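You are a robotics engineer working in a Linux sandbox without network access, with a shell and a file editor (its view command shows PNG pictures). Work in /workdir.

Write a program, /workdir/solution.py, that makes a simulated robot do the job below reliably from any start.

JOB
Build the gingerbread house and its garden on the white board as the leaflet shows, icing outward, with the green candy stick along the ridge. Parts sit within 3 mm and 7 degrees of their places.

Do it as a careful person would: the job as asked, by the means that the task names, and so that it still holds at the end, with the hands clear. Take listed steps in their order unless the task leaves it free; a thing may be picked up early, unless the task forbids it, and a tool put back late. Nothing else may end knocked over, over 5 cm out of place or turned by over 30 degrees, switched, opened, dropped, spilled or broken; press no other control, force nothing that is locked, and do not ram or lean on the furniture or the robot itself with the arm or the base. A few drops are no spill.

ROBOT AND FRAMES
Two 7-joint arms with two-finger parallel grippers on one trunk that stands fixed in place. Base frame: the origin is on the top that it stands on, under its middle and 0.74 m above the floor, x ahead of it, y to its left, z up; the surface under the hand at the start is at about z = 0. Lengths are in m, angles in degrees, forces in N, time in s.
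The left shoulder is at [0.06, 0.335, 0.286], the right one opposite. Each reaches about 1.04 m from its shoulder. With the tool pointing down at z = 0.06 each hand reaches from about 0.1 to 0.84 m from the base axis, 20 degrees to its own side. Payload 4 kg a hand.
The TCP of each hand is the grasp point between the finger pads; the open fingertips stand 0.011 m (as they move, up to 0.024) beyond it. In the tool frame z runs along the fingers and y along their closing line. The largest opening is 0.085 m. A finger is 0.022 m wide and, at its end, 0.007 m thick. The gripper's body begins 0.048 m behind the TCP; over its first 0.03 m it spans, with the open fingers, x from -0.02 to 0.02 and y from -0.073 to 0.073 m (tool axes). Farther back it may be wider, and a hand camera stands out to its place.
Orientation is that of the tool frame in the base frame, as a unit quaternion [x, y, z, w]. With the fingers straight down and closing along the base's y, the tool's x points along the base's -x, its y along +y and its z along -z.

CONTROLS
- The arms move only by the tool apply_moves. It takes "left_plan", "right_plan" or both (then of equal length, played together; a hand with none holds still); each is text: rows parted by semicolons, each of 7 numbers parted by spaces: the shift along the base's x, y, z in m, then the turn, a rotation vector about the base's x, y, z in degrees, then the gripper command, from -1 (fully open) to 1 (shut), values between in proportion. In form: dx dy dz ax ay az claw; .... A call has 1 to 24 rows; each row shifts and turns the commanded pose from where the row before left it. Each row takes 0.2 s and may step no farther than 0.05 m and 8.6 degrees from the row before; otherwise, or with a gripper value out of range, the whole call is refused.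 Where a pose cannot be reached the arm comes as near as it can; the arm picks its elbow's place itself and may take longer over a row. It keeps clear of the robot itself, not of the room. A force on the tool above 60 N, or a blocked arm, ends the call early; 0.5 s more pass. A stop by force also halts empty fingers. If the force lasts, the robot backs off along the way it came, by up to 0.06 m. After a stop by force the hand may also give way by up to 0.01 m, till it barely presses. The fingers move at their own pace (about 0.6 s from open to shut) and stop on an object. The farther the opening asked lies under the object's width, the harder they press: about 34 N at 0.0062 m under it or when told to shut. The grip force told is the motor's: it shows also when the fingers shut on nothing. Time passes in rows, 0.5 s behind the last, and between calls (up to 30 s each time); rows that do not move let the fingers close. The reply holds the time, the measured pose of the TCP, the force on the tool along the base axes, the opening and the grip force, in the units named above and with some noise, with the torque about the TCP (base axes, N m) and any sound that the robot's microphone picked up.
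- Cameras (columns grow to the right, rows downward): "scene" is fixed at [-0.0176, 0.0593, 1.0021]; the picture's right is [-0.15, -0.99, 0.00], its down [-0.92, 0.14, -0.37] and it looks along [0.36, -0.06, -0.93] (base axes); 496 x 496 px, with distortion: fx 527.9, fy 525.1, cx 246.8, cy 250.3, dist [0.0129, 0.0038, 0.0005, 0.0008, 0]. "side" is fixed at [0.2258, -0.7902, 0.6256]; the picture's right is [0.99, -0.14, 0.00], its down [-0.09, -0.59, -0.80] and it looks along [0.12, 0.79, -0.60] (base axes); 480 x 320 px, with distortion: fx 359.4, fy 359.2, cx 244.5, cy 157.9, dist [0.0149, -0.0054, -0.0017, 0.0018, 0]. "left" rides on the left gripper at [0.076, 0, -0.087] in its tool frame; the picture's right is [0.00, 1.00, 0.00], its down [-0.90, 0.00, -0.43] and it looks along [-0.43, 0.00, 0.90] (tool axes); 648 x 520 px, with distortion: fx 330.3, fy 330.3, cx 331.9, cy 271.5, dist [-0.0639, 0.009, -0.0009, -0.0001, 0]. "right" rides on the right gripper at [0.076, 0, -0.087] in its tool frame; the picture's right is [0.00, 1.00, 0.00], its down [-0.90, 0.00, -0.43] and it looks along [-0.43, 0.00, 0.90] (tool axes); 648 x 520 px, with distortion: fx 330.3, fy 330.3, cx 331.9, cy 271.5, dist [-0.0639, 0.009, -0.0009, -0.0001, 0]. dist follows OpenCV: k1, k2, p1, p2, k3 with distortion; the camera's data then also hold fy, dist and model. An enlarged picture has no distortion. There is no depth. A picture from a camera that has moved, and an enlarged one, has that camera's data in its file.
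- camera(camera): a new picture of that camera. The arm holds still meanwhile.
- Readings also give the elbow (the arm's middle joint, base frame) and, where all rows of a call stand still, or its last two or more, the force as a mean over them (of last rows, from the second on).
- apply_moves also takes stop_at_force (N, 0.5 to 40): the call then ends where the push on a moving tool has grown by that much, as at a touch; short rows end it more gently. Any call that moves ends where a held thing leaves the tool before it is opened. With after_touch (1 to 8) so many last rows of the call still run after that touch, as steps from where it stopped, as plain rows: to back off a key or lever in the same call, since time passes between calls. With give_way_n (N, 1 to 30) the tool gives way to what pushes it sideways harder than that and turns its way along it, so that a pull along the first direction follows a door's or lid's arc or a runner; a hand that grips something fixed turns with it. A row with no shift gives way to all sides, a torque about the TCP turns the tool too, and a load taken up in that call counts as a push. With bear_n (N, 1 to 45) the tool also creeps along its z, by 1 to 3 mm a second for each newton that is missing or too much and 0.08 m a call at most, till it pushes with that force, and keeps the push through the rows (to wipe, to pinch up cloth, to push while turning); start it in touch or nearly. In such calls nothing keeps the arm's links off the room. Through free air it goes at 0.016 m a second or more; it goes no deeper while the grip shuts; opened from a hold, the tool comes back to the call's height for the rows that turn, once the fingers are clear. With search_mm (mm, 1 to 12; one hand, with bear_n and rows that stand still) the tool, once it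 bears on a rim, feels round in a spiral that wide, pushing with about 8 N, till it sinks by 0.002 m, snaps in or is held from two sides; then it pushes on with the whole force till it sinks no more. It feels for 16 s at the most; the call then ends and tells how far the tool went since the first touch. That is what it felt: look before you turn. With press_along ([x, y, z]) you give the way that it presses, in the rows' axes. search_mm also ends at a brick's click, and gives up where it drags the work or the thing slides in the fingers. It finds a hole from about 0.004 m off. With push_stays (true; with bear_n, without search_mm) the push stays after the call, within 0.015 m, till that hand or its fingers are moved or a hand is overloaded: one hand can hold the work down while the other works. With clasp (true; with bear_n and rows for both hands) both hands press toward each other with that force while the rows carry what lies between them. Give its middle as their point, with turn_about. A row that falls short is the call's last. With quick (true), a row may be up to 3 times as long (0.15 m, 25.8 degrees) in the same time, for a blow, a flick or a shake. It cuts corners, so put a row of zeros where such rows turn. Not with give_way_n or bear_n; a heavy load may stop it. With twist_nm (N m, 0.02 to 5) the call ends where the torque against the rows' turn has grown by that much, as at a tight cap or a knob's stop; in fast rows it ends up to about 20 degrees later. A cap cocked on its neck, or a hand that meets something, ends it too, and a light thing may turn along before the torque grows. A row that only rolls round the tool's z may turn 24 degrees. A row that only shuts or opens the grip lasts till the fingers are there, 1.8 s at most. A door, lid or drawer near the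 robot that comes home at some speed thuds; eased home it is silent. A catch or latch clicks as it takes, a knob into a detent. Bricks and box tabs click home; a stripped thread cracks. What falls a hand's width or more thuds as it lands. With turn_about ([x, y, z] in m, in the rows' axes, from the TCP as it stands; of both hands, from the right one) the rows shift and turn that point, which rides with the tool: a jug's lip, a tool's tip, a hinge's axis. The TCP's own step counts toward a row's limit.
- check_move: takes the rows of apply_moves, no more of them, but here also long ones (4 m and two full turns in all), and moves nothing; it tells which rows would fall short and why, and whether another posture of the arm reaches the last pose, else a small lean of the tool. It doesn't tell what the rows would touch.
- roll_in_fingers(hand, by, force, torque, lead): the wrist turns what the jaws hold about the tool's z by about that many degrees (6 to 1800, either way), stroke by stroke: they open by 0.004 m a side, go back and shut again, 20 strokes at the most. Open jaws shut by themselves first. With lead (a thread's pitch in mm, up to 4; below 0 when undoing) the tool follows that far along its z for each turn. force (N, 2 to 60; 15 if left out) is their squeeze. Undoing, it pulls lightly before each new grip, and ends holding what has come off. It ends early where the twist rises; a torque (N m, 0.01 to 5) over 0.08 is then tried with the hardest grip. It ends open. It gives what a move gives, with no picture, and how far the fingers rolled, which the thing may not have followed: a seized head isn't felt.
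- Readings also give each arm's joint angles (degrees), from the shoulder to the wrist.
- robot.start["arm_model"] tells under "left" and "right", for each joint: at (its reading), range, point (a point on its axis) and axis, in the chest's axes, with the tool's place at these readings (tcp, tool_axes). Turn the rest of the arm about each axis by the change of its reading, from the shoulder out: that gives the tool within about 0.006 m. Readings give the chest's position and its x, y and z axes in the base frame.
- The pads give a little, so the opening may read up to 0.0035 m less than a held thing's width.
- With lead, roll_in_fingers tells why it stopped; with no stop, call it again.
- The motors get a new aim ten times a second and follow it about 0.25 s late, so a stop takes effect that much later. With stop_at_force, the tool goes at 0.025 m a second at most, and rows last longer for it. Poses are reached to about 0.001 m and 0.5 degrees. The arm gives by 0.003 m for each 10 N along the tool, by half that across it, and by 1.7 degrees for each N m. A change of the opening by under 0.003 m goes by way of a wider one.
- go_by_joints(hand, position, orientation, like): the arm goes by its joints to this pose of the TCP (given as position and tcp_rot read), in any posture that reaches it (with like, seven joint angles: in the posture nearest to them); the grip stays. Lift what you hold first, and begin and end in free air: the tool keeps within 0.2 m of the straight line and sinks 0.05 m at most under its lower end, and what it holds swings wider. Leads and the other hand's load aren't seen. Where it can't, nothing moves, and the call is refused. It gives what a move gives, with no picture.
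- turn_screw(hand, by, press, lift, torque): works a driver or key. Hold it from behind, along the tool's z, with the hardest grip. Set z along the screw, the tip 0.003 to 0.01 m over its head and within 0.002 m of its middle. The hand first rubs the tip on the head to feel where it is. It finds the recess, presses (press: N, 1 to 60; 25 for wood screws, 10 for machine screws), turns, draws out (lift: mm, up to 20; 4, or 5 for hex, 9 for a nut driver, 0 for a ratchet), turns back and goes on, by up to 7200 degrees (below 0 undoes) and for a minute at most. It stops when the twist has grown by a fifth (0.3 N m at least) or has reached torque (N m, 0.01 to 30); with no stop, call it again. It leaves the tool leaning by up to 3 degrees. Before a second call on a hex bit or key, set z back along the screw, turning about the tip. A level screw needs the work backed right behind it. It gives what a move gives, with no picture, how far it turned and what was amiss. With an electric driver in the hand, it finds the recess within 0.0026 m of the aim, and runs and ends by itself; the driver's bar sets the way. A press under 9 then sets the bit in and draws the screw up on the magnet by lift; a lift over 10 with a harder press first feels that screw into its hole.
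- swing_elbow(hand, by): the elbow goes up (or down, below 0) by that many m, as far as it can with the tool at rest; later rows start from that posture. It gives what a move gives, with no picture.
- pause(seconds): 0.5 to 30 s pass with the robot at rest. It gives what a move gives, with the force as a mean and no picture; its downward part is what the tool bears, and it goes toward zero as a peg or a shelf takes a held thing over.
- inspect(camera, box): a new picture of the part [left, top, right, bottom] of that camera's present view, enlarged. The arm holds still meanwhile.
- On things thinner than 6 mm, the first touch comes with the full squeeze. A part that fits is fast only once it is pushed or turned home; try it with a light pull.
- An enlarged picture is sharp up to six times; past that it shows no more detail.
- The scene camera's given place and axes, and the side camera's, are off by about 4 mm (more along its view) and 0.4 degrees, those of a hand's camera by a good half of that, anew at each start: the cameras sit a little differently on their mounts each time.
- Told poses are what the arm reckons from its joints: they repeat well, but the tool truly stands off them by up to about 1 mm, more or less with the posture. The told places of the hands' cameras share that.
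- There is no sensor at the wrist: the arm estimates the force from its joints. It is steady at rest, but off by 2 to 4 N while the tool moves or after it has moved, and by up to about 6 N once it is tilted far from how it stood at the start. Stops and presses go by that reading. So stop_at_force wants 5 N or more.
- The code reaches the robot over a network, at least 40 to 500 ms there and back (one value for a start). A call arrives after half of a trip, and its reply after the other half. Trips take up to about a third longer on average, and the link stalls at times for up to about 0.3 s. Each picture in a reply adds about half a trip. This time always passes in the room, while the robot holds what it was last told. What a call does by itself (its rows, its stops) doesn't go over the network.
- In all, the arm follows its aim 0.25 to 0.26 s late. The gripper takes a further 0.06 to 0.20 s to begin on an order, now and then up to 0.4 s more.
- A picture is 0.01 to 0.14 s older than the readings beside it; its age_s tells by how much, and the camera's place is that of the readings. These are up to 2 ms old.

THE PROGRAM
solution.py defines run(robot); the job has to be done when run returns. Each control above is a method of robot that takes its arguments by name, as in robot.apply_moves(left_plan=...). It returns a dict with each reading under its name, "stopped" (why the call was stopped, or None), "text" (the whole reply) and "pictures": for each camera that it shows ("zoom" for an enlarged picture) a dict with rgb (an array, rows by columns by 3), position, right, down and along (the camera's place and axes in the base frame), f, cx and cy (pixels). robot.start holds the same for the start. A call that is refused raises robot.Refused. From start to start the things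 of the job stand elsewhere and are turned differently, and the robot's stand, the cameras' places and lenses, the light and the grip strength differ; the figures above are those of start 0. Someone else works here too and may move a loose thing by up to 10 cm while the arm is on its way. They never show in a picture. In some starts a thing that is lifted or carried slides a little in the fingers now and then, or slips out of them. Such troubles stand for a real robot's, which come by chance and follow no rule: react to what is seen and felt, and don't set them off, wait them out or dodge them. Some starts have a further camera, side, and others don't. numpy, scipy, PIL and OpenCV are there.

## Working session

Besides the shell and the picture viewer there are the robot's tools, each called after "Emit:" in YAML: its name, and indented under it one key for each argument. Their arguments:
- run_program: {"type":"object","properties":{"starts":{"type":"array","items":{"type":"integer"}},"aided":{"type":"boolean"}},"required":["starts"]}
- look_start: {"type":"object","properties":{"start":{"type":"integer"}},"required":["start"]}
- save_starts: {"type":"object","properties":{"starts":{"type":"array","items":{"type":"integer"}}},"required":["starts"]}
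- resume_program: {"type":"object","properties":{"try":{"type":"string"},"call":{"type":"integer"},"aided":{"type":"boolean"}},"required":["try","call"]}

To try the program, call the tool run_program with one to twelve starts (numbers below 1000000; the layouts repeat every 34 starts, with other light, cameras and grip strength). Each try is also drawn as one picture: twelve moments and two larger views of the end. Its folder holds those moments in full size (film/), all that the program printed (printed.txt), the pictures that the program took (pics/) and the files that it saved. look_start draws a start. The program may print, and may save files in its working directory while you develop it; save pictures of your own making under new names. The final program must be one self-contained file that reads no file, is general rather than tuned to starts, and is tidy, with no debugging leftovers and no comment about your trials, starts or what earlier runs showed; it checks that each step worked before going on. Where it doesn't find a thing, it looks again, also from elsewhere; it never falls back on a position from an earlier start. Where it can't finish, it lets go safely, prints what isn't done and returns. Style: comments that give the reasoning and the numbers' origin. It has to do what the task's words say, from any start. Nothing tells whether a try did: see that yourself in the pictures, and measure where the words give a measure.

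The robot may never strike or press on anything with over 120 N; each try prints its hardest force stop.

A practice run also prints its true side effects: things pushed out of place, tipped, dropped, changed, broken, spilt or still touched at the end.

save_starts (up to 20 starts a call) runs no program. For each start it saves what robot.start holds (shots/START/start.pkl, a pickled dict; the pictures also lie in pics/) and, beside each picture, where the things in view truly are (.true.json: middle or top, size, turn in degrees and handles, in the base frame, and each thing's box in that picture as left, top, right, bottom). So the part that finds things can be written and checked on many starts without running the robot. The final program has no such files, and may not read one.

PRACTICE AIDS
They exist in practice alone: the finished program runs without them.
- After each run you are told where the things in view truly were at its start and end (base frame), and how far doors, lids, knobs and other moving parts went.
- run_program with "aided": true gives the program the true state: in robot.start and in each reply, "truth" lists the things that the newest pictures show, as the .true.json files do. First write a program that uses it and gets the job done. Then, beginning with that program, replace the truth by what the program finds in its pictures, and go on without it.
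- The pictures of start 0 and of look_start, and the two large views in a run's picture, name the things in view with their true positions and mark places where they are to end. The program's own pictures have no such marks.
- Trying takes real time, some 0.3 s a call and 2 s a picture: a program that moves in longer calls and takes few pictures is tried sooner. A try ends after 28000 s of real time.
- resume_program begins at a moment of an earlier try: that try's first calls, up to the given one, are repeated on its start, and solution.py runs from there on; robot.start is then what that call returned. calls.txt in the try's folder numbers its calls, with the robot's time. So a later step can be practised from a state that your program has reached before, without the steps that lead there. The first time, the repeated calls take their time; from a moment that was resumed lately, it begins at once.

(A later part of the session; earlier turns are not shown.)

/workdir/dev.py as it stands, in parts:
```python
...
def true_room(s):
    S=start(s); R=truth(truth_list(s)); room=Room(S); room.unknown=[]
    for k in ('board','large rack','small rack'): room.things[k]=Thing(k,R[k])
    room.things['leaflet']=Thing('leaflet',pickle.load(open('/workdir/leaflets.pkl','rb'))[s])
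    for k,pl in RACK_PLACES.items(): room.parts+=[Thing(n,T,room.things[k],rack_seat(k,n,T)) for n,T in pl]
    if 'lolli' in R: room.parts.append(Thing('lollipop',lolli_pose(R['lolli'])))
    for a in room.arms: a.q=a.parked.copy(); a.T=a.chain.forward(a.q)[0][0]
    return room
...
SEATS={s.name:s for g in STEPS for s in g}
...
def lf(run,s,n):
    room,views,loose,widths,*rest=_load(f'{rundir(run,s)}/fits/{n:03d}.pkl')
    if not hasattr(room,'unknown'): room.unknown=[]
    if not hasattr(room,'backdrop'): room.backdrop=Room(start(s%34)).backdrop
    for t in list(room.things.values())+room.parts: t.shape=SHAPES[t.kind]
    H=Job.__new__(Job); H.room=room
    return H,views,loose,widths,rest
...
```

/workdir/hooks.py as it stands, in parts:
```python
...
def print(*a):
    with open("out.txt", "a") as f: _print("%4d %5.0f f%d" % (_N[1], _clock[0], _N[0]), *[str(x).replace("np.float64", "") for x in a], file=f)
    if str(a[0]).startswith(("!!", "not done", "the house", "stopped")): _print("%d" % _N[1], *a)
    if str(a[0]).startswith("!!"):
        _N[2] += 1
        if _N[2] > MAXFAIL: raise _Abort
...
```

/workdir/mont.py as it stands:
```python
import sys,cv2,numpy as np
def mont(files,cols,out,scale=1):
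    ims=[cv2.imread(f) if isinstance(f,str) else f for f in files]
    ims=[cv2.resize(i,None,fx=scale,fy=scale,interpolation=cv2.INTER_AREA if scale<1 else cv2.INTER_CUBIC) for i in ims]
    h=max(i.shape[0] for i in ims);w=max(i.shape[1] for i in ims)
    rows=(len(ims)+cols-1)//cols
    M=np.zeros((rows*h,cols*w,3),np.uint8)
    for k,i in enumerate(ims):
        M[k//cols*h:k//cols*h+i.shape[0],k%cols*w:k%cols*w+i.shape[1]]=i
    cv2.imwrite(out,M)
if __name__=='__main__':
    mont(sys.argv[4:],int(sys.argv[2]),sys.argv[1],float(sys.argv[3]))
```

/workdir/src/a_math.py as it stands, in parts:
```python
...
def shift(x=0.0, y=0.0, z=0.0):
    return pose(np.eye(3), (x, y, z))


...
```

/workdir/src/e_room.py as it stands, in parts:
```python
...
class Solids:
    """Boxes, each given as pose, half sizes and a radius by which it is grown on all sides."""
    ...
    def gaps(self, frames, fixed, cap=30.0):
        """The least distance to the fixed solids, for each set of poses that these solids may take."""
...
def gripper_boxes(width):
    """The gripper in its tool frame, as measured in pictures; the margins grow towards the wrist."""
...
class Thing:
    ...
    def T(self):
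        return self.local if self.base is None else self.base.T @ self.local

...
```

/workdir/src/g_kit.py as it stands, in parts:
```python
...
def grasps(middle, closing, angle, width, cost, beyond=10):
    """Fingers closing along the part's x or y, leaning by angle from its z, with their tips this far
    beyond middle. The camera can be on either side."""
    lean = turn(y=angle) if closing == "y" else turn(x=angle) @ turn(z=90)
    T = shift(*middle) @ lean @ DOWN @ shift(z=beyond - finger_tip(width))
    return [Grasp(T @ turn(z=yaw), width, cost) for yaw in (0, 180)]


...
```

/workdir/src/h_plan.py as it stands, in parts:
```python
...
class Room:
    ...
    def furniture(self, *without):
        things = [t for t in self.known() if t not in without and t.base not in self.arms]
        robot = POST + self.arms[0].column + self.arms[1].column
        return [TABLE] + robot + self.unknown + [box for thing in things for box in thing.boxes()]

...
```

View /workdir/v1.png

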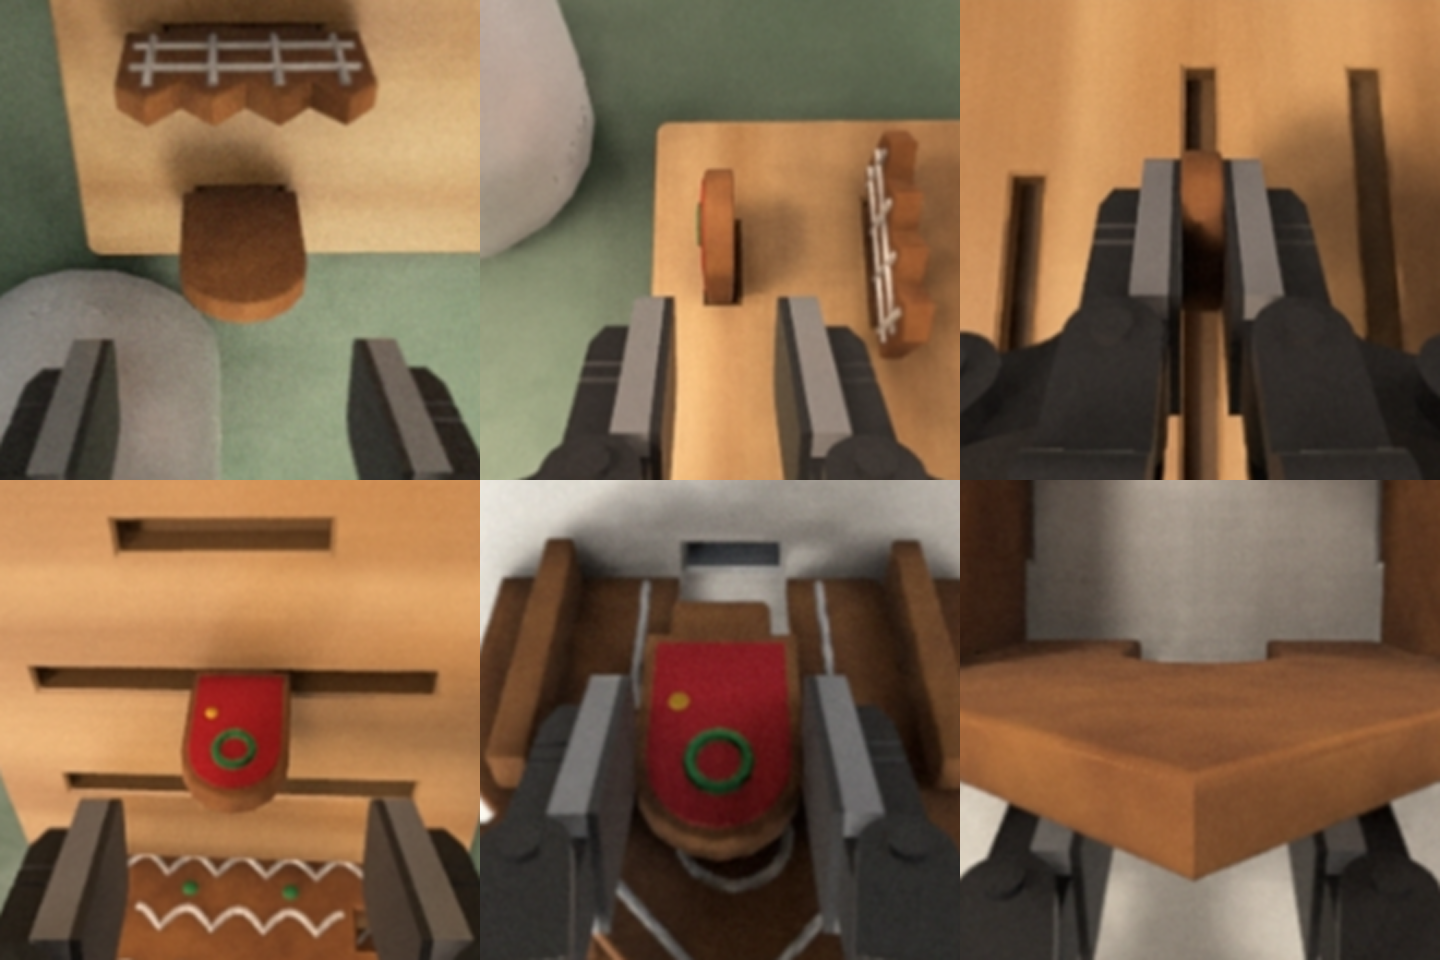

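```bash
cd /workdir; for s in 100 103 104; do echo == $s; awk '/plan (left|right) roof [0-9]/{f=1} f{print; n++} n>75{exit}' runs/029_start$s/out.txt | grep -v "refit \(small\|large\)\| over \|fingers \[\| line \| at " | cut -c1-150; done
```

```text
== 100
 246   453 f99 plan left roof 1.0 [('leave', 'right', 'left roof')] 6.6 [-0.26  0.   -0.97] [-2.  0. 67.]
 255   479 f101   refit roof 0.72 290 [ 0.3  0.   0.2 -0.1  0.   0. ]
 258   485 f101  grip 6.6 6.7 3.3
 262   492 f102   refit board 0.99 449 [ 1.8  0.2 -0.7  0.1 -0.2 -0.1]
 262   492 f103   refit roof 1.0 152 [ 0.4 -0.1  0.1 -0.1  0.2  0.1]
 262   492 f103  held 1.0 0.2 0.2 False
 266   498 f103  in 1.2 [ 0.6 -0.3 -1.1 -0.3  0.2  0.2]
 267   498 f104   refit roof 1.0 103 [ 0.1  0.  -0.  -0.  -0.1  0.1]
 267   498 f104  held 1.0 0.1 0.1 False
 270   502 f105   refit board 0.96 353 [-0.2  0.2  0.2 -0.1 -0.4  0. ]
 270   502 f106   refit roof 1.0 224 [ 0.2  0.1  0.2  0.  -0.1  0.1]
 270   502 f106  verify 1 [ 0.2  0.1  0.3  0.  -0.1  0.1]
 270   502 f106  verify 1 [ 0.2  0.1  0.3  0.  -0.1  0.1]
 270   502 f106 plan right roof 2.1 [('leave', 'left', 'right roof')] 6.6 [ 0.77  0.   -0.64] [-58.   0.  50.]
 277   519 f108   refit roof 0.91 95 [-0.   0.1 -0.1  0.1  0.  -0. ]
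 280   525 f108  grip 6.6 6.7 3.8
 285   536 f109   refit board 0.96 380 [-2.2 -0.2  0.8 -0.   0.3  0.3]
 285   536 f110   refit roof 1.0 76 [ 2.5  0.2  1.5 -0.1  0.5  0.1]
 285   536 f110  held 1.0 2.3 0.5 True
 285   536 f110 !! right roof: it has slid in the fingers
 290   544 f112   refit roof 0.99 569 [26.  -2.8 -2.5  1.9 18.3  0. ]
 290   544 f113   refit roof 0.99 541 [ 0.2 -1.4  0.4  0.9  0.2 -0.4]
 290   544 f114   refit roof 0.99 552 [-0.2  0.5  0.3 -0.3 -0.1  0. ]
 290   544 f114  measured [18.5 -2.4 10.6  2.6 18.4 -0.3]
 290   544 f114 plan right roof 0.6 [('leave', 'left', 'right roof')] 6.7 [ 0.93  0.04 -0.37] [-62.   0.  53.]
 294   553 f115   refit board 0.78 373 [0.2 0.3 0.  0.  0.  0.1]
 294   553 f116   refit roof 0.43 102 [ 3.1  0.3  1.1 -0.1  0.9  0.2]
 294   553 f116  held 0.43 2.3 0.9 True
 294   553 f116 !! right roof: it has slid in the fingers
 299   561 f118   refit roof 1.0 527 [18.2 -0.7 -8.6  0.6 13.5  0.3]
 299   561 f119   refit roof 0.99 531 [ 0.  -0.1  0.   0.   0.  -0. ]
 299   561 f120   refit roof 0.99 524 [-0.1  0.5  0.2 -0.3 -0.1  0.1]
 299   561 f120  measured [15.4 -0.4  1.8  0.3 13.4  0.4]
 299   561 f120 plan right roof 5.1 [('offer', 'left', None), ('take', 'right', None), ('leave', 'right', 'a slot of the large rack'), ('take', 'left'
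 306   576 f121   refit roof 1.0 197 [ 0.8  2.2 -0.5 -2.   0.1 -0.8]
 309   581 f121  grip 6.6 6.7 4.1
 318   600 f123   refit roof 1.0 155 [-0.9 -0.1  0.  -0.  -0.   0.1]
 318   600 f123  held 1.0 0.9 0.1 False
 322   606 f123  in 0.5 [ 0.1 -0.7 -0.5  0.   0.1  0. ]
 323   606 f124   refit roof 1.0 155 [-0.9 -0.1  0.  -0.  -0.   0.1]
 323   606 f124  held 1.0 0.9 0.1 False
 326   610 f126   refit roof 1.0 289 [ 0.2  0.   0.5  0.   0.  -0.1]
 326   610 f126  verify 1 [ 0.2  0.   0.5  0.   0.  -0.1]
 326   610 f126  verify 1 [ 0.2  0.   0.5  0.   0.  -0.1]
 326   610 f126 plan right roof 2.0 [('leave', 'left', 'right roof')] 6.6 [-0.87  0.   -0.5 ] [58.  0. 50.]
 334   630 f128   refit roof 0.97 111 [ 0.  -0.  -0.7 -0.1 -0.   0. ]
 337   635 f128  grip 6.6 6.7 4.2
 341   642 f129   refit board 0.52 294 [ 1.3 -2.6  0.8 -0.  -0.2 -0.2]
 341   642 f129 !! right roof: the board isn't where it was
 341   642 f129 real 1024 cpu 47
== 103
 260   469 f92 plan left roof 0.5 [('leave', 'right', 'left roof')] 6.6 [ 0.  0. -1.] [ 0.  0. 67.]
 264   478 f94   refit roof 0.69 266 [ 0.1  0.1  0.1 -0.1  0.   0.1]
 267   484 f94  grip 6.6 6.6 2.4
 272   492 f95   refit board 1.0 618 [-1.1 -0.2 -0.3 -0.   0.   0.1]
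 272   492 f96   refit roof 1.0 153 [-1.3 -0.   0.8  0.1 -0.3 -0.1]
 272   492 f96  held 1.0 1.2 0.3 False
 276   498 f96  in 0.3 [-0.1 -0.2 -0.6  0.6  0.4  0.2]
 277   498 f97   refit roof 1.0 105 [-1.4 -0.  -0.1  0.  -0.1 -0.1]
 277   498 f97  held 1.0 1.3 0.2 False
 280   501 f98   refit board 1.0 654 [ 0.7 -0.4  0.1  0.2  0.  -0.2]
 280   501 f99   refit roof 1.0 166 [ 0.2  0.4  0.4  0.1 -0.1  0.1]
 280   501 f99  verify 1 [ 0.2  0.4  0.4  0.1 -0.1  0.1]
 280   501 f99  verify 1 [ 0.2  0.4  0.4  0.1 -0.1  0.1]
 280   501 f99 plan right roof 3.6 [('leave', 'left', 'a slot of the large rack'), ('take', 'right', 'a slot of the large rack'), ('leave', 'right', '
 288   519 f101   refit roof 0.95 271 [ 0.2  0.1 -0.  -0.   0.   0.2]
 291   524 f101  grip 6.6 6.6 3.6
 296   534 f103   refit roof 1.0 150 [-0.5 -0.1  0.2 -0.  -0.1  0.1]
 296   534 f103  held 1.0 0.5 0.1 False
 300   539 f103  in -0.8 [-0.5  0.6  0.8 -0.1 -0.  -0.1]
 301   539 f104   refit roof 1.0 150 [ 0.9 -0.1  0.1 -0.   0.3  0.1]
 301   539 f104  held 1.0 0.6 0.3 False
 304   542 f106   refit roof 1.0 267 [-0.1  0.1  0.2 -0.1 -0.  -0.2]
 304   542 f106  verify 1 [-0.1  0.2  0.2 -0.1 -0.  -0.2]
 304   542 f106  verify 1 [-0.1  0.2  0.2 -0.1 -0.  -0.2]
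 304   542 f106 plan right roof 2.0 [('leave', 'right', 'right roof')] 6.6 [ 0.77  0.   -0.64] [-58.   0.  50.]
 311   558 f108   refit roof 0.89 175 [ 0.1 -0.2  0.  -0.2  0.  -0.2]
 314   563 f108  grip 6.6 6.6 4.5
 319   571 f109   refit board 1.0 371 [ 0.9 -0.4  0.8 -0.1 -0.  -0.3]
 319   571 f110   refit roof 1.0 75 [ 1.6  0.1  0.6 -0.   0.3  0. ]
 319   571 f110  held 1.0 1.3 0.3 False
 323   577 f110  in 7.2 [ 1.2 -4.8 -5.2 -0.6 -0.3  0.2]
 324   578 f110 !! right roof: it didn't go in
 329   585 f112   refit roof 1.0 570 [12.2 -2.1 -1.4  1.4  7.3  0.2]
 329   585 f113   refit roof 1.0 570 [-0.1 -1.1  0.3  0.8  0.2 -0.3]
 329   585 f114   refit roof 0.99 573 [-0.5  0.5  0.1 -0.3 -0.2 -0.1]
 329   585 f114  measured [ 8.2 -1.6  3.6  1.9  7.2 -0.1]
 329   585 f114 plan right roof 3.1 [('leave', 'right', 'a slot of the large rack'), ('take', 'right', 'a slot of the large rack'), ('leave', 'right',
 332   590 f116   refit roof 0.99 135 [ 0.7  0.2  0.8 -0.1  0.1  0.2]
 332   590 f116  held 0.99 0.9 0.3 False
 336   596 f116  in -0.9 [-0.4  1.2  0.9  0.  -0.2  0.4]
 337   596 f117   refit roof 0.92 101 [-0.8  0.1 -0.2 -0.1 -0.2  0.1]
 337   596 f117  held 0.92 0.5 0.2 False
 340   598 f119   refit roof 0.94 195 [-0.  -0.1 -0.7 -0.3  0.  -0.2]
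 340   598 f119  verify 1 [ 0.   0.1 -0.7 -0.3  0.  -0.2]
 340   598 f119  verify 1 [ 0.   0.1 -0.7 -0.3  0.  -0.2]
 340   598 f119 plan right roof 1.7 [('leave', 'right', 'right roof')] 6.6 [ 0.77  0.   -0.64] [-58.   0.  50.]
 344   601 f121   refit roof 0.85 180 [ 0.1 -0.2  0.  -0.5  0.  -0.4]
 347   606 f121  grip 6.6 6.6 4.5
 351   614 f122   refit board 0.87 370 [ 0.5 -0.8  0.4  0.1 -0.  -0.5]
 351   614 f123   refit roof 1.0 77 [ 1.4  0.1  0.8 -0.   0.3  0. ]
 351   614 f123  held 1.0 1.3 0.3 False
 355   620 f123  in -0.9 [ 0.1  0.8  0.6  0.1 -0.2  0.1]
 356   620 f124   refit roof 0.89 105 [1.5 0.1 1.  0.  0.4 0. ]
 356   620 f124  held 0.89 1.4 0.4 False
 359   624 f125   refit board 0.8 635 [-1.5  0.6 -0.9  0.1  0.4  0.4]
 359   624 f126   refit roof 0.78 74 [-0.3 -0.  -0.1  0.5  0.7 -0.5]
 362   629 f127   refit board 0.96 562 [ 0.7  0.1 -0.7  0.1  0.3  0.8]
 362   629 f128   refit roof 0.38 378 [ 1.2 -0.3  1.8  1.3  0.9 -3. ]
== 104
 188   394 f65 plan right roof 1.9 [('leave', 'left', 'right roof')] 6.6 [-0.5   0.   -0.87] [-5.  0. 68.]
 196   418 f67   refit roof 1.0 289 [-0.1 -0.  -0.1 -0.  -0.  -0. ]
 199   425 f67  grip 6.6 6.7 4.0
 203   432 f68   refit board 1.0 532 [-1.9  1.4  0.2 -0.   0.1  0.1]
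 203   432 f69   refit roof 0.99 181 [ 0.3 -0.   0.2 -0.1 -0.1  0.2]
 203   432 f69  held 0.99 0.5 0.2 False
 207   439 f69  in 0.5 [-0.5  0.  -0.9 -0.4  0.1 -0.4]
 208   439 f70   refit roof 1.0 119 [ 0.6  0.   0.1 -0.1 -0.1  0.2]
 208   439 f70  held 1.0 0.7 0.2 False
 211   443 f71   refit board 1.0 866 [ 0.1 -0.4 -0.4 -0.1  0.1 -0. ]
 211   443 f72   refit roof 1.0 225 [-0.2 -0.4  0.3  0.1  0.1 -0. ]
 211   443 f72  verify 1 [-0.2 -0.4  0.3  0.1  0.1 -0. ]
 211   443 f72  verify 1 [-0.2 -0.4  0.3  0.1  0.1 -0. ]
 211   443 f72 plan left roof 2.2 [('leave', 'left', 'left roof')] 6.6 [-0.77  0.   -0.64] [58.  0. 50.]
 216   453 f74   refit roof 0.92 179 [ 0.   0.1  0.1  0.2 -0.   0.1]
 219   460 f74  grip 6.6 6.7 4.2
 224   471 f75   refit board 1.0 383 [ 1.1  0.2  1.   0.2  0.2 -0.1]
 224   471 f76   refit roof 1.0 114 [ 5.8 -0.   0.5  0.   1.6 -0. ]
 224   471 f76  held 1.0 3.4 1.6 True
 224   471 f76 !! left roof: it has slid in the fingers
 228   477 f78   refit roof 1.0 605 [22.1 -2.4 -3.3  1.7 15.   0.8]
 228   477 f79   refit roof 1.0 626 [-0.  -0.8  0.5  0.7  0.1  0.1]
 228   477 f80   refit roof 1.0 634 [-0.1  0.2  0.2 -0.1 -0.2 -0.2]
 228   477 f80  measured [15.7 -2.5  7.3  2.3 14.9  0.8]
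 228   477 f80 plan left roof 3.2 [('leave', 'left', 'a slot of the large rack'), ('take', 'left', 'a slot of the large rack'), ('leave', 'left', 'lef
 231   484 f82   refit roof 1.0 83 [ 0.1  0.1  0.8 -0.1  0.3  0.2]
 231   484 f82  held 1.0 0.9 0.3 False
 235   491 f82  in -1.2 [ 0.3 -0.4  1.2 -0.1  0.2  0.1]
 236   491 f83   refit roof 1.0 70 [-3.3 -0.  -1.9  0.  -0.8 -0.1]
 236   491 f83  held 1.0 3.0 0.8 False
 239   495 f85   refit roof 0.93 126 [ 0.1 -0.  -0.7 -0.  -0.   0. ]
 239   495 f85  verify 1 [ 0.   0.  -0.7 -0.  -0.   0. ]
 239   495 f85  verify 1 [ 0.   0.  -0.7 -0.  -0.   0. ]
 239   495 f85 plan left roof 1.7 [('leave', 'left', 'left roof')] 6.6 [-0.77  0.   -0.64] [58.  0. 50.]
 243   500 f87   refit roof 1.0 122 [-0.  -0.2  0.  -0.5 -0.   0.2]
 246   506 f87  grip 6.6 6.7 4.0
 250   514 f88   refit board 1.0 384 [ 0.2  0.3  0.2  0.1  0.1 -0. ]
 250   514 f89   refit roof 0.24 112 [ 0.4  0.1 -0.  -0.   0.1  0. ]
 250   514 f89  held 0.24 0.2 0.1 True
 250   514 f89 !! left roof: it has slid in the fingers
 254   520 f91   refit roof 0.29 692 [20.7  0.5 -5.2 -0.1  9.7  0.2]
 254   520 f92   refit roof 0.33 700 [-9.2  0.2  6.5 -0.1 -4.1  0.1]
 254   520 f93   refit roof 0.34 697 [-0.2  0.   0.  -0.  -0.2  0. ]
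 258   525 f95   refit roof 0.34 609 [34.6  0.3 -0.6 -0.  16.6  0.2]
 258   525 f96   refit roof 0.34 610 [-0.1  0.1  0.3  0.  -0.1  0.1]
 258   525 f97   refit roof 0.35 605 [-0.2  0.   0.2 -0.  -0.3  0. ]
 260   533 f97 !! left roof: it slipped out of the fingers
 268   552 f99 !! left roof: it can't be found
 271   561 f99 not done: left roof, candy stick, left fence, right fence, left cane, right cane, lollipop
 271   561 f99 real 855 cpu 44
```

```bash
cd /workdir; for s in 102; do echo == $s; awk '/plan (left|right) roof [0-9]/{f=1} f{print; n++} n>105{exit}' runs/029_start$s/out.txt | grep -v "refit \(small\|large\)\| over \|fingers \[\| at " | cut -c1-150; done
```

```text
== 102
 220   399 f85 plan left roof 0.5 [('leave', 'left', 'left roof')] 6.6 [ 0.  0. -1.] [ 0.  0. 67.]
 224   407 f87   refit roof 0.79 269 [-0.1 -0.  -0.  -0.2 -0.  -0.1]
 227   413 f87  grip 6.6 6.7 5.0
 232   422 f88   refit board 1.0 854 [ 0.2  0.3  0.2  0.1  0.2 -0.3]
 232   422 f89   refit roof 0.99 166 [-1.4  0.   0.5 -0.1 -0.3  0. ]
 232   422 f89  held 0.99 1.2 0.3 False
 235   427 f89   line [ 0.1 -0.1 -0.4  0.3 -0.1  0.1]
 236   429 f89  in 0.0 [-0.4 -0.3 -0.3  0.3 -0.2 -0. ]
 237   429 f90   refit roof 1.0 102 [-1.7  0.   0.2 -0.  -0.4 -0. ]
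 237   429 f90  held 1.0 1.1 0.4 False
 240   433 f91   refit board 0.99 762 [-0.6  0.1  0.2 -0.2  0.3  0.1]
 240   433 f92   refit roof 1.0 150 [ 0.1 -0.1 -0.1 -0.1 -0.1 -0.1]
 240   433 f92  verify 1 [-0.  -0.1  0.  -0.1 -0.1 -0.1]
 240   433 f92  verify 1 [-0.  -0.1  0.  -0.1 -0.1 -0.1]
 240   433 f92 plan right roof 2.2 [('leave', 'left', 'right roof')] 6.6 [-0.64  0.   -0.77] [61.  0. 45.]
 245   442 f94   refit roof 0.97 285 [ 0.2  0.3 -0.1  0.1  0.   0.1]
 248   448 f94  grip 6.6 6.7 5.9
 253   456 f95   refit board 1.0 472 [-0.5 -0.6  0.3 -0.2  0.1  0.2]
 253   456 f96   refit roof 0.99 181 [-0.9  0.3  0.9 -0.1 -0.4  0.2]
 253   456 f96  held 0.99 0.8 0.5 False
 256   461 f96   line [ 0.3  0.4  0.6  0.2  0.2 -0. ]
 257   463 f96  in 0.2 [ 0.3 -0.1 -0.2 -0.2  0.5  0.1]
 258   463 f97   refit roof 0.99 91 [-1.6 -0.1  0.7  0.  -0.8 -0.1]
 258   463 f97  held 0.99 0.7 0.8 False
 261   466 f98   refit board 1.0 447 [ 0.8  0.2 -0.1 -0.1 -0.3  0. ]
 261   466 f99   refit roof 1.0 140 [ 0.5  0.  -0.1 -0.2 -0.1  0.2]
 261   466 f99  verify 1 [ 0.5  0.  -0.2 -0.2 -0.1  0.2]
 261   466 f99  verify 1 [ 0.5  0.  -0.2 -0.2 -0.1  0.2]
 261   466 f99 plan candy stick 0.8 [('leave', 'right', 'candy stick')] 11 [-0.71  0.   -0.71] [ 3.  0. 81.]
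 268   482 f101   refit stick 0.88 245 [ 0.1 -0.1  0.   1.5 -0.9 -0. ]
 271   488 f101  grip 11 10.7 26.6
 276   498 f102   refit board 1.0 677 [ 0.7  0.6 -0.9  0.  -0.1  0.4]
 276   498 f103   refit stick 1.0 210 [-0.3  0.2  0.2 -0.1 -0.5  0.1]
 276   498 f103  held 1.0 0.5 0.6 False
 279   502 f103   line [-0.2 -0.7  0.7 -0.2 -0.3 -0.1]
 280   503 f103  in -0.7 [ 0.1  0.6  0.7 -0.   0.2 -0.1]
 281   503 f104   refit stick 1.0 209 [ 0.  -0.1  0.2  0.  -0.5  0. ]
 281   503 f104  held 1.0 0.6 0.5 False
 284   507 f105   refit board 1.0 706 [-0.  -0.   0.2  0.1  0.   0.1]
 284   507 f106   refit stick 1.0 275 [0.3 0.3 0.1 2.5 0.  0.4]
 284   507 f106  verify 1 [-0.1  0.2  2.9  2.5  0.   0.4]
 284   507 f106  verify 1 [-0.1  0.2  2.9  2.5  0.   0.4]
 284   507 f106 plan left fence 1.2 [('leave', 'left', 'left fence')] 6.6 [-0.26  0.   -0.97] [12.  0. 17.]
 292   530 f108   refit fence 1.0 155 [-0.1  0.1 -0.  -0.2 -0.  -0.1]
 295   537 f108  grip 6.6 6.7 0.1
 297   539 f108  grip 6.6 6.7 3.2
 301   545 f109   refit board 1.0 320 [-0.8  1.3  0.6 -0.1  0.1 -0.1]
 301   545 f110   refit fence 1.0 84 [-0.2  0.   0.1 -0.   0.2  0. ]
 301   545 f110  held 1.0 0.3 0.2 False
 304   549 f110   line [-0.6  0.2  0.1 -0.1 -0.  -0. ]
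 305   551 f110  in -1.4 [-0.3 -0.1  1.4 -0.1 -0.  -0. ]
 306   551 f111   refit fence 0.95 80 [-0.1 -0.  -0.9  0.  -0.8 -0. ]
 306   551 f111  held 0.95 0.9 0.8 False
 309   554 f112   refit board 1.0 471 [ 0.4 -0.1 -0.3  0.  -0.1 -0.2]
 309   554 f113   refit fence 1.0 153 [-0.9 -0.1 -0.  -0.  -0.  -0. ]
 309   554 f113  verify 1 [-0.9 -0.1 -0.  -0.  -0.  -0. ]
 309   554 f113  verify 1 [-0.9 -0.1 -0.  -0.  -0.  -0. ]
 309   554 f113 plan right fence 1.0 [('leave', 'left', 'right fence')] 6.6 [ 0.26  0.   -0.97] [-12.   0.  17.]
 313   559 f115   refit fence 1.0 146 [-0.1  0.  -0.  -0.1 -0.   0. ]
 316   565 f115  grip 6.6 6.7 5.0
 320   573 f116   refit board 0.99 265 [ 0.4 -1.2  0.5 -0.2 -0.2 -0.1]
 320   573 f117   refit fence 1.0 92 [-0.5 -0.   0.6  0.   0.1 -0. ]
 320   573 f117  held 1.0 0.8 0.1 False
 323   577 f117   line [ 0.2  0.4 -0.4 -0.2  0.   0.2]
 324   579 f117  in 0.0 [-0.2 -0.1 -0.  -0.   0.1 -0.2]
 325   579 f118   refit fence 1.0 92 [-0.4  0.   0.5 -0.   0.1  0. ]
 325   579 f118  held 1.0 0.7 0.1 False
 328   582 f119   refit board 0.98 380 [-0.3 -0.2  0.1 -0.1 -0.1 -0. ]
 328   582 f120   refit fence 1.0 144 [ 0.1 -0.1 -0.   0.3  0.   0.1]
 328   582 f120  verify 1 [ 0.1 -0.1 -0.   0.3  0.   0.1]
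 328   582 f120  verify 1 [ 0.1 -0.1 -0.   0.3  0.   0.1]
 328   582 f120 plan left cane 1.5 [('leave', 'left', 'left cane')] 30.4 [ 0.   -0.26 -0.97] [11. -2. 56.]
 332   591 f122   refit cane 1.0 106 [-0.  -0.  -0.   0.2 -0.2 -0. ]
 335   598 f122  grip 30.4 30.0 22.0
 339   604 f123   refit board 1.0 433 [ 0.7 -0.1 -0.8  0.3  0.1  0.1]
 339   604 f124   refit cane 0.81 119 [ 3.5 -0.3  1.3  0.2  3.  -0. ]
 339   604 f124  held 0.81 0.5 3.1 False
 342   609 f124   line [ 0.   0.1 -0.5 -0.1 -0.3  0.3]
 343   611 f124  in 15.1 [ -0.1   0.  -15.1  -0.1  -0.3   0.3]
 344   612 f124 !! left cane: it didn't go in
 349   619 f126   refit cane 0.59 254 [-4.2  0.9 -0.1 -1.  -2.8  0.9]
 349   619 f127   refit cane 0.6 250 [ 0.2 -0.  -0.4 -0.  -0.   0.2]
 349   619 f128   refit cane 0.59 247 [-0.  -0.  -0.1 -0.1 -0.   0.3]
 353   625 f130   refit cane 0.99 244 [-3.5  0.8 -2.3 -0.9 -3.4  0.6]
 353   625 f131   refit cane 0.99 243 [ 0.  0. -0. -0. -0. -0.]
 353   625 f132   refit cane 0.98 241 [ 0.  -0.   0.1  0.1  0.  -0.3]
 353   625 f132  measured [-1.   0.2 -1.5 -0.8 -3.4  0.2]
 353   625 f132 plan left cane 0.3 [('leave', 'left', 'left cane')] 30.0 [ 0.01 -0.27 -0.96] [11. -2. 55.]
 356   631 f133   refit board 1.0 381 [-0.3  0.1  0.4  0.1  0.2 -0.1]
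 356   631 f134   refit cane 0.88 112 [ 3.5  1.3  1.1 -1.2  3.1  0. ]
 356   631 f134  held 0.88 0.5 3.3 False
 359   635 f134   line [ 0.1 -0.  -0.8  0.1 -0.2 -0. ]
```

```bash
cd /workdir; export OMP_NUM_THREADS=1; python - <<'E'
from dev import *
a=cv2.imread('runs/029_start102/fits/124.jpg'); b=cv2.imread('runs/029_start102/fits/132.jpg'); c=cv2.imread('runs/029_start102/fits/128.jpg')
print(a.shape,b.shape)
H,views,loose,widths,rest=lf(29,102,124)
raw=cv2.resize(views[0].rgb[:,:,::-1].astype(np.uint8),None,fx=1.5,fy=1.5,interpolation=cv2.INTER_CUBIC)
f=lambda im:cv2.resize(im,(520,520),interpolation=cv2.INTER_CUBIC)
cv2.imwrite('v1.png',np.vstack([np.hstack([f(raw[280:620,330:670]),f(a[280:620,330:670]),f(b[280:620,744+330:744+670])]),np.hstack([f(b[:744,:744]),f(c[:744,:744]),f(c[280:620,744+330:744+670])])]))
E
```

```text
(780, 972, 3) (780, 1716, 3)
```

View /workdir/v1.png

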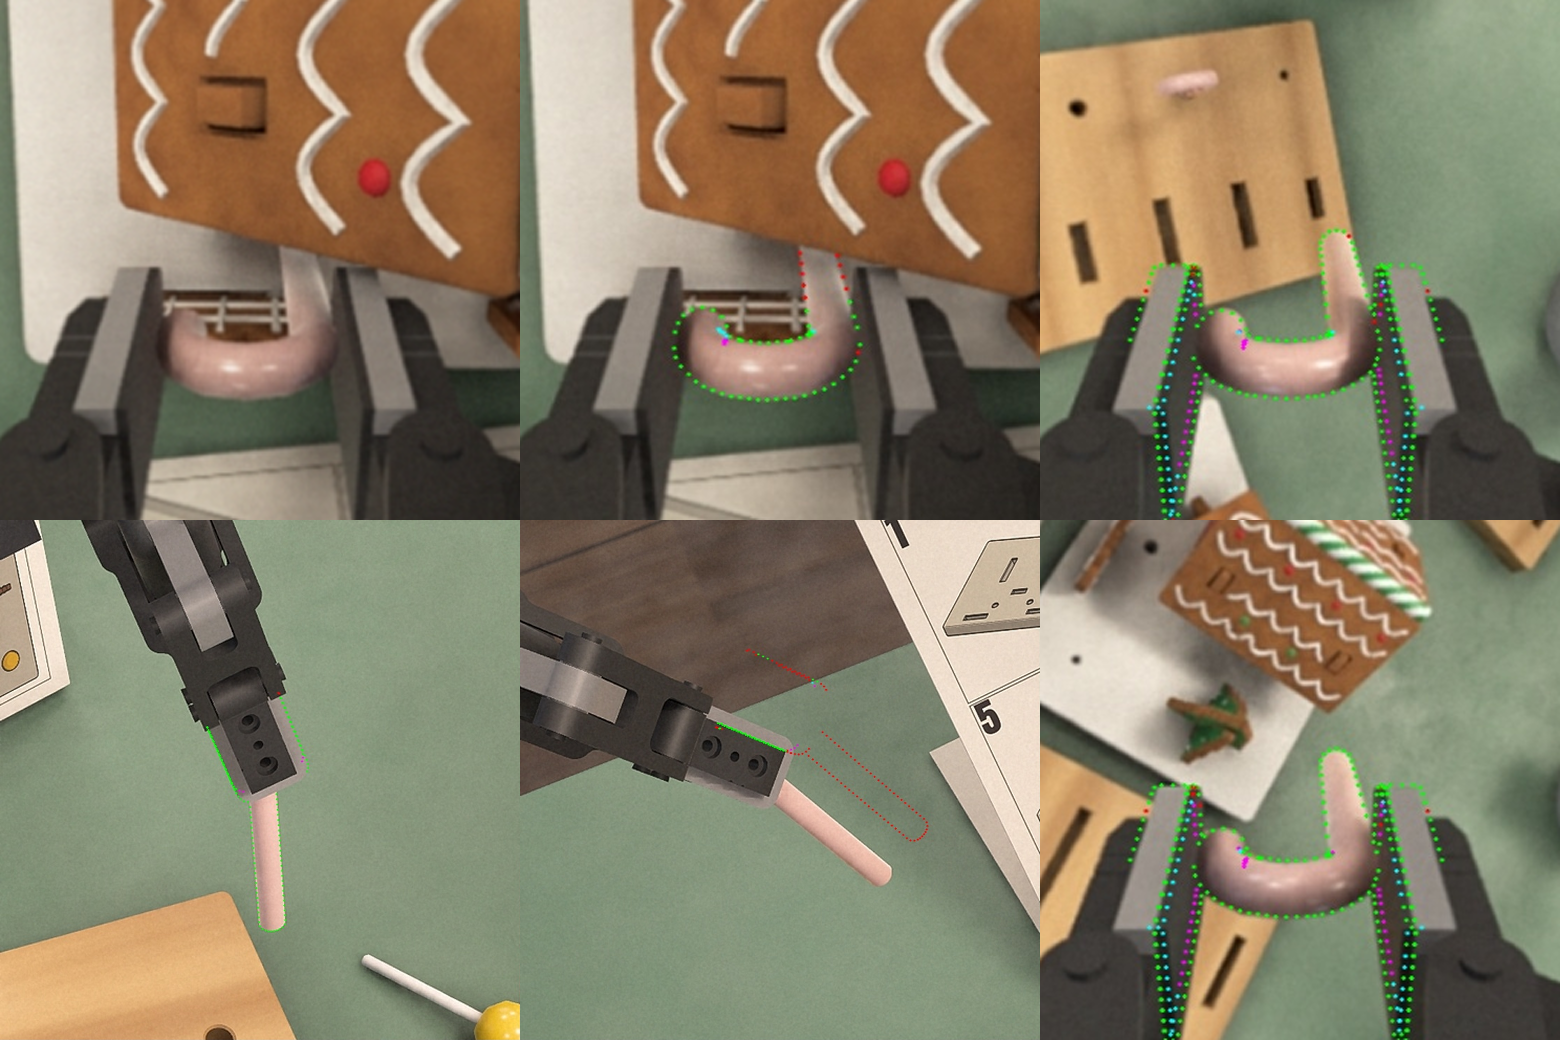

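```bash
cd /workdir; export OMP_NUM_THREADS=1; awk '/plan door [0-9]/{f=1} /plan left roof/{exit} f{print}' runs/029_start100/out.txt | grep -v "refit \(small\|large\|board\)\| over \|fingers \[\| at \|refit door" | cut -c1-130;  awk '/plan door [0-9]/{f=1} /plan tabbed/{exit} f{print}' runs/029_start102/out.txt | grep "in \|held\|measured\|plan\|verify\|line"| cut -c1-130; awk '/plan door [0-9]/{f=1} /plan tabbed/{exit} f{print}' runs/029_start103/out.txt | grep "in \|held\|measured\|plan\|verify\|line"| cut -c1-130
python - <<'E'
from dev import *
room=true_room(102); B=room.things['board']
for name in ('left wall','right wall','window gable','door gable'):
    s=SEATS[name]; p=[p for p in room.parts if p.kind==s.kind and not p.done][0]; p.local,p.base,p.done=s.poses[0],B,True
door=[p for p in room.parts if p.kind=='door'][0]; T=B.T@SEATS['door'].poses[0]
fixed=Solids(room.furniture(door))
for angle in (12,15,17,20,25,30):
  out=[]
  for z in (8,11,14,20):
    for g in grasps((0, 4.5 - 11 * np.cos(np.radians(angle)), z), "x", angle, 32, 0, 0):
        r=[]
        for w,Ts in ((32,[shift(z=h)@T@g.T for h in (0,10,20,32)]),(38,[T@g.T@shift(z=-d) for d in (0,6,15,30,60)])):
            s=Solids(gripper_boxes(w)); r.append(s.gaps(np.array(Ts)[:,None]@s.T,fixed,6.0).min())
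        out.append('%d%s:%.1f'%(z,'o' if g.T[1,0]<0 else 'i',min(r)))
  print(angle,*out)
E
```

```text
 136   263 f52 plan door 2.1 [('leave', 'left', 'door')] 32 [ 0.    0.34 -0.94] [ 0. -6. 20.]
 147   294 f54  grip 32 30.7 6.5
 151   300 f56  held 0.0 0.0 0.0 True
 151   300 f56 !! door: it has slid in the fingers
 155   307 f60  measured [ 0.4  0.8  0.6 -3.3 -0.1 -1.5]
 155   307 f60 plan door 1.1 [('leave', 'left', 'door')] 30.700000000000003 [-0.06  0.35 -0.94] [-1. -6. 21.]
 158   313 f62  held 0.96 0.6 1.7 False
 161   318 f62   line [ 0.3  0.5 -0.1 -0.1 -0.2  0.2]
 162   320 f62  in -1.0 [-0.4 -0.4  1.  -0.2  0.1  0.1]
 163   320 f63  held 0.0 0.0 0.0 True
 164   323 f63 !! door: it didn't go in
 168   329 f67  measured [ 3.6 -0.2 -5.6 -0.1 -1.9 -1.7]
 168   329 f67 plan door 2.4 [('leave', 'left', 'a slot of the small rack'), ('take', 'left', 'a slot of the small rack'), ('leave
 173   344 f69  held 0.71 1.1 3.0 False
 176   348 f69   line [ 0.  -0.3  0.5 -0.   0.2  0. ]
 177   350 f69  in 0.4 [ 0.3  0.6 -0.4 -0.1  0.1  0.2]
 178   350 f70  held 0.89 0.8 1.7 False
 181   353 f72  verify 1 [ 0.5 -0.   0.   0.1  0.  -0. ]
 181   353 f72  verify 1 [ 0.5 -0.   0.   0.1  0.  -0. ]
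 181   353 f72 plan door 0.9 [('leave', 'left', 'door')] 32 [ 0.    0.34 -0.94] [ 0. -6. 20.]
 189   369 f74  grip 32 30.7 10.4
 193   377 f76  held 1.0 2.1 1.7 True
 193   377 f76 !! door: it has slid in the fingers
 197   382 f80  measured [-0.5 -0.7 -0.6  1.9 -0.8  0.5]
 197   382 f80 plan door 0.8 [('leave', 'left', 'door')] 30.700000000000003 [-0.03  0.33 -0.94] [-1. -6. 20.]
 200   388 f82  held 1.0 2.0 4.4 False
 203   392 f82   line [-0.4 -0.   1.  -0.1 -0.3  0.2]
 204   394 f82  in 0.7 [ 0.2  0.3 -0.7 -0.3  0.3  0.2]
 205   394 f83  held 0.78 0.2 1.5 False
 208   398 f85  verify 1 [-0.3  0.1  0.   0.6 -0.  -0. ]
 208   398 f85  verify 1 [-0.3  0.1  0.   0.6 -0.  -0. ]
 208   398 f85 plan tabbed tree half 0.3 [('leave', 'left', 'tabbed tree half')] 6.6 [ 0.  0. -1.] [ 0.  0. 39.]
 212   402 f87   refit tabbed tree 1.0 160 [-0.1  0.  -0.  -0.   0.  -0.1]
 215   408 f87  grip 6.6 6.7 4.3
 219   416 f89   refit tabbed tree 1.0 128 [-0.4  0.  -0.1  0.1 -0.5  0. ]
 219   416 f89  held 1.0 0.1 0.5 False
 222   420 f89   line [-0.3  0.1 -0.3  0.1  0.1 -0.1]
 223   422 f89  in 0.5 [ 0.7  0.1 -0.5  0.1  0.1 -0.1]
 224   422 f90   refit tabbed tree 1.0 128 [-0.7  0.  -0.3  0.1 -0.5  0. ]
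 224   422 f90  held 1.0 0.4 0.5 False
 227   425 f92   refit tabbed tree 1.0 164 [-0.5 -0.1  0.  -0.  -0.  -0.1]
 227   425 f92  verify 1 [-0.5 -0.   0.  -0.  -0.  -0.1]
 227   425 f92  verify 1 [-0.5 -0.   0.  -0.  -0.  -0.1]
 227   425 f92 plan pointed tree half 0.9 [('leave', 'left', 'pointed tree half')] 6.6 [ 0.  0. -1.] [-0.  0. 65.]
 231   430 f94   refit pointed tree 1.0 125 [ 0.2 -0.7 -0.  -0.4  0.  -0.7]
 234   436 f94  grip 6.6 6.7 4.0
 238   441 f96   refit pointed tree 1.0 84 [-1.  -0.1  0.2  0.1 -0.8 -0. ]
 238   441 f96  held 1.0 0.2 0.8 False
 241   446 f96   line [-0.1 -0.3  0.1  0.   0.1  0. ]
 242   450 f96  in 0.5 [-0.6 -0.4 -0.5  0.2  0.1  0.1]
 243   450 f97   refit pointed tree 1.0 85 [-0.8  0.3 -0.  -0.2 -0.7  0.1]
 243   450 f97  held 1.0 0.2 0.7 False
 246   453 f99   refit pointed tree 1.0 97 [-0.2  0.5  0.  -0.  -0.1 -0.1]
 246   453 f99  verify 1 [-0.3  0.5  0.  -0.  -0.1 -0.1]
 246   453 f99  verify 1 [-0.3  0.5  0.  -0.  -0.1 -0.1]
 112   226 f39 plan door 1.2 [('leave', 'left', 'door')] 32 [ 0.    0.34 -0.94] [ 0. -6. 20.]
 126   253 f43  held 0.95 1.1 0.6 False
 129   258 f43   line [-0.6  0.3  0.2 -0.2  0.4  0.1]
 130   260 f43  in 1.0 [-0.1  0.4 -1.   0.2 -0.3 -0.3]
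 131   260 f44  held 0.0 0.0 0.0 True
 137   269 f48  measured [ 1.  -0.1 -0.3  0.8 -0.1  1.5]
 137   269 f48 plan door 0.8 [('leave', 'left', 'door')] 30.700000000000003 [ 0.01  0.34 -0.94] [ 0. -7. 19.]
 140   277 f50  held 0.96 0.6 1.4 False
 143   281 f50   line [-0.3 -0.1 -0.4  0.1  0.3 -0.1]
 144   283 f50  in 1.6 [ 0.2 -0.3 -1.6  0.  -0.2 -0.1]
 145   283 f51  held 0.0 0.0 0.0 True
 155   296 f59  measured [ 0.1 -0.1 -0.5  0.  -0.7  1.1]
 155   296 f59 plan door 0.9 [('leave', 'left', 'door')] 30.700000000000003 [ 0.01  0.35 -0.93] [ 0. -7. 19.]
 158   303 f61  held 0.92 0.5 1.7 False
 161   308 f61   line [ 0.4 -1.4  0.2 -0.   0.3 -0.1]
 162   310 f61  in 0.9 [-0.3  0.2 -0.9 -0.1 -0.3  0.3]
 163   310 f62  held 0.0 0.0 0.0 True
 169   319 f66  measured [ 0.7 -0.4 -0.7  1.4  1.4 -0.7]
 169   319 f66 plan door 1.8 [('leave', 'left', 'door')] 30.700000000000003 [ 0.04  0.33 -0.94] [ 1. -7. 18.]
 172   326 f68  held 0.91 0.5 0.9 False
 175   331 f68   line [ 0.2  0.4  0.7  0.2 -0.2  0. ]
 176   332 f68  in 1.2 [-0.2  0.3 -1.2 -0.3 -0.   0. ]
 177   332 f69  held 0.0 0.0 0.0 False
 180   336 f71  verify 1 [ 0.2  0.1 -0.   0.   0.   0.2]
 180   336 f71  verify 1 [ 0.2  0.1 -0.   0.   0.   0.2]
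 124   239 f39 plan door 3.4 [('leave', 'left', 'a slot of the large rack'), ('take', 'left', 'a slot of the large rack'), ('leave
 141   280 f43  held 0.96 0.7 0.1 False
 144   284 f43   line [ 0.4  0.3  0.2  0.3  0.  -0.2]
 145   286 f43  in -0.4 [-0.2  0.5  0.4  0.  -0.2 -0.2]
 146   286 f44  held 0.73 0.8 0.4 False
 158   313 f54  verify 3 [-0.8 -0.8 -1.9  0.1  3.9  0.6]
 158   313 f54 plan door 1.0 [('leave', 'right', 'door')] 32 [ 0.    0.34 -0.94] [ 0. -6. 20.]
 171   331 f58  held 0.27 0.1 0.8 True
 171   331 f58 !! door: it has slid in the fingers
 175   336 f62  measured [ 0.4 -0.7 -0.9  3.5  1.6  0.2]
 175   336 f62 plan door 2.0 [('leave', 'right', 'a slot of the large rack'), ('take', 'left', 'a slot of the large rack'), ('leav
 178   343 f64  held 0.66 1.3 4.0 False
 181   348 f64   line [-0.6  0.4 -0.1  0.1  0.2 -0. ]
 182   350 f64  in 0.7 [-0.3 -0.9 -0.7  0.1  0.  -0. ]
 183   350 f65  held 0.84 0.8 2.3 False
 193   370 f71  verify 2 [-1.6 -0.6 -1.  -3.1 -4.9 -0.8]
 193   370 f71 plan door 0.5 [('leave', 'left', 'door')] 32 [ 0.    0.5  -0.87] [ 0. -5. 20.]
 206   387 f75  held 1.0 1.2 1.4 False
 209   391 f75   line [ 0.2  0.6 -0.1  0.1 -0.1  0.1]
 210   392 f75  in 0.7 [-0.2 -0.2 -0.7  0.1 -0.2  0.1]
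 211   392 f76  held 0.87 0.9 2.2 False
 214   396 f78  verify 1 [ 0.2 -0.  -0.   0.3  0.  -0. ]
 214   396 f78  verify 1 [ 0.2 -0.  -0.   0.3  0.  -0. ]Traceback (most recent call last):
  File "<stdin>", line 2, in <module>
  File "/workdir/dev.py", line 40, in true_room
    room.things['leaflet']=Thing('leaflet',pickle.load(open('/workdir/leaflets.pkl','rb'))[s])
                                           ~~~~~~~~~~~~~~~~~~~~~~~~~~~~~~~~~~~~~~~~~~~~~~~^^^
KeyError: 102
```

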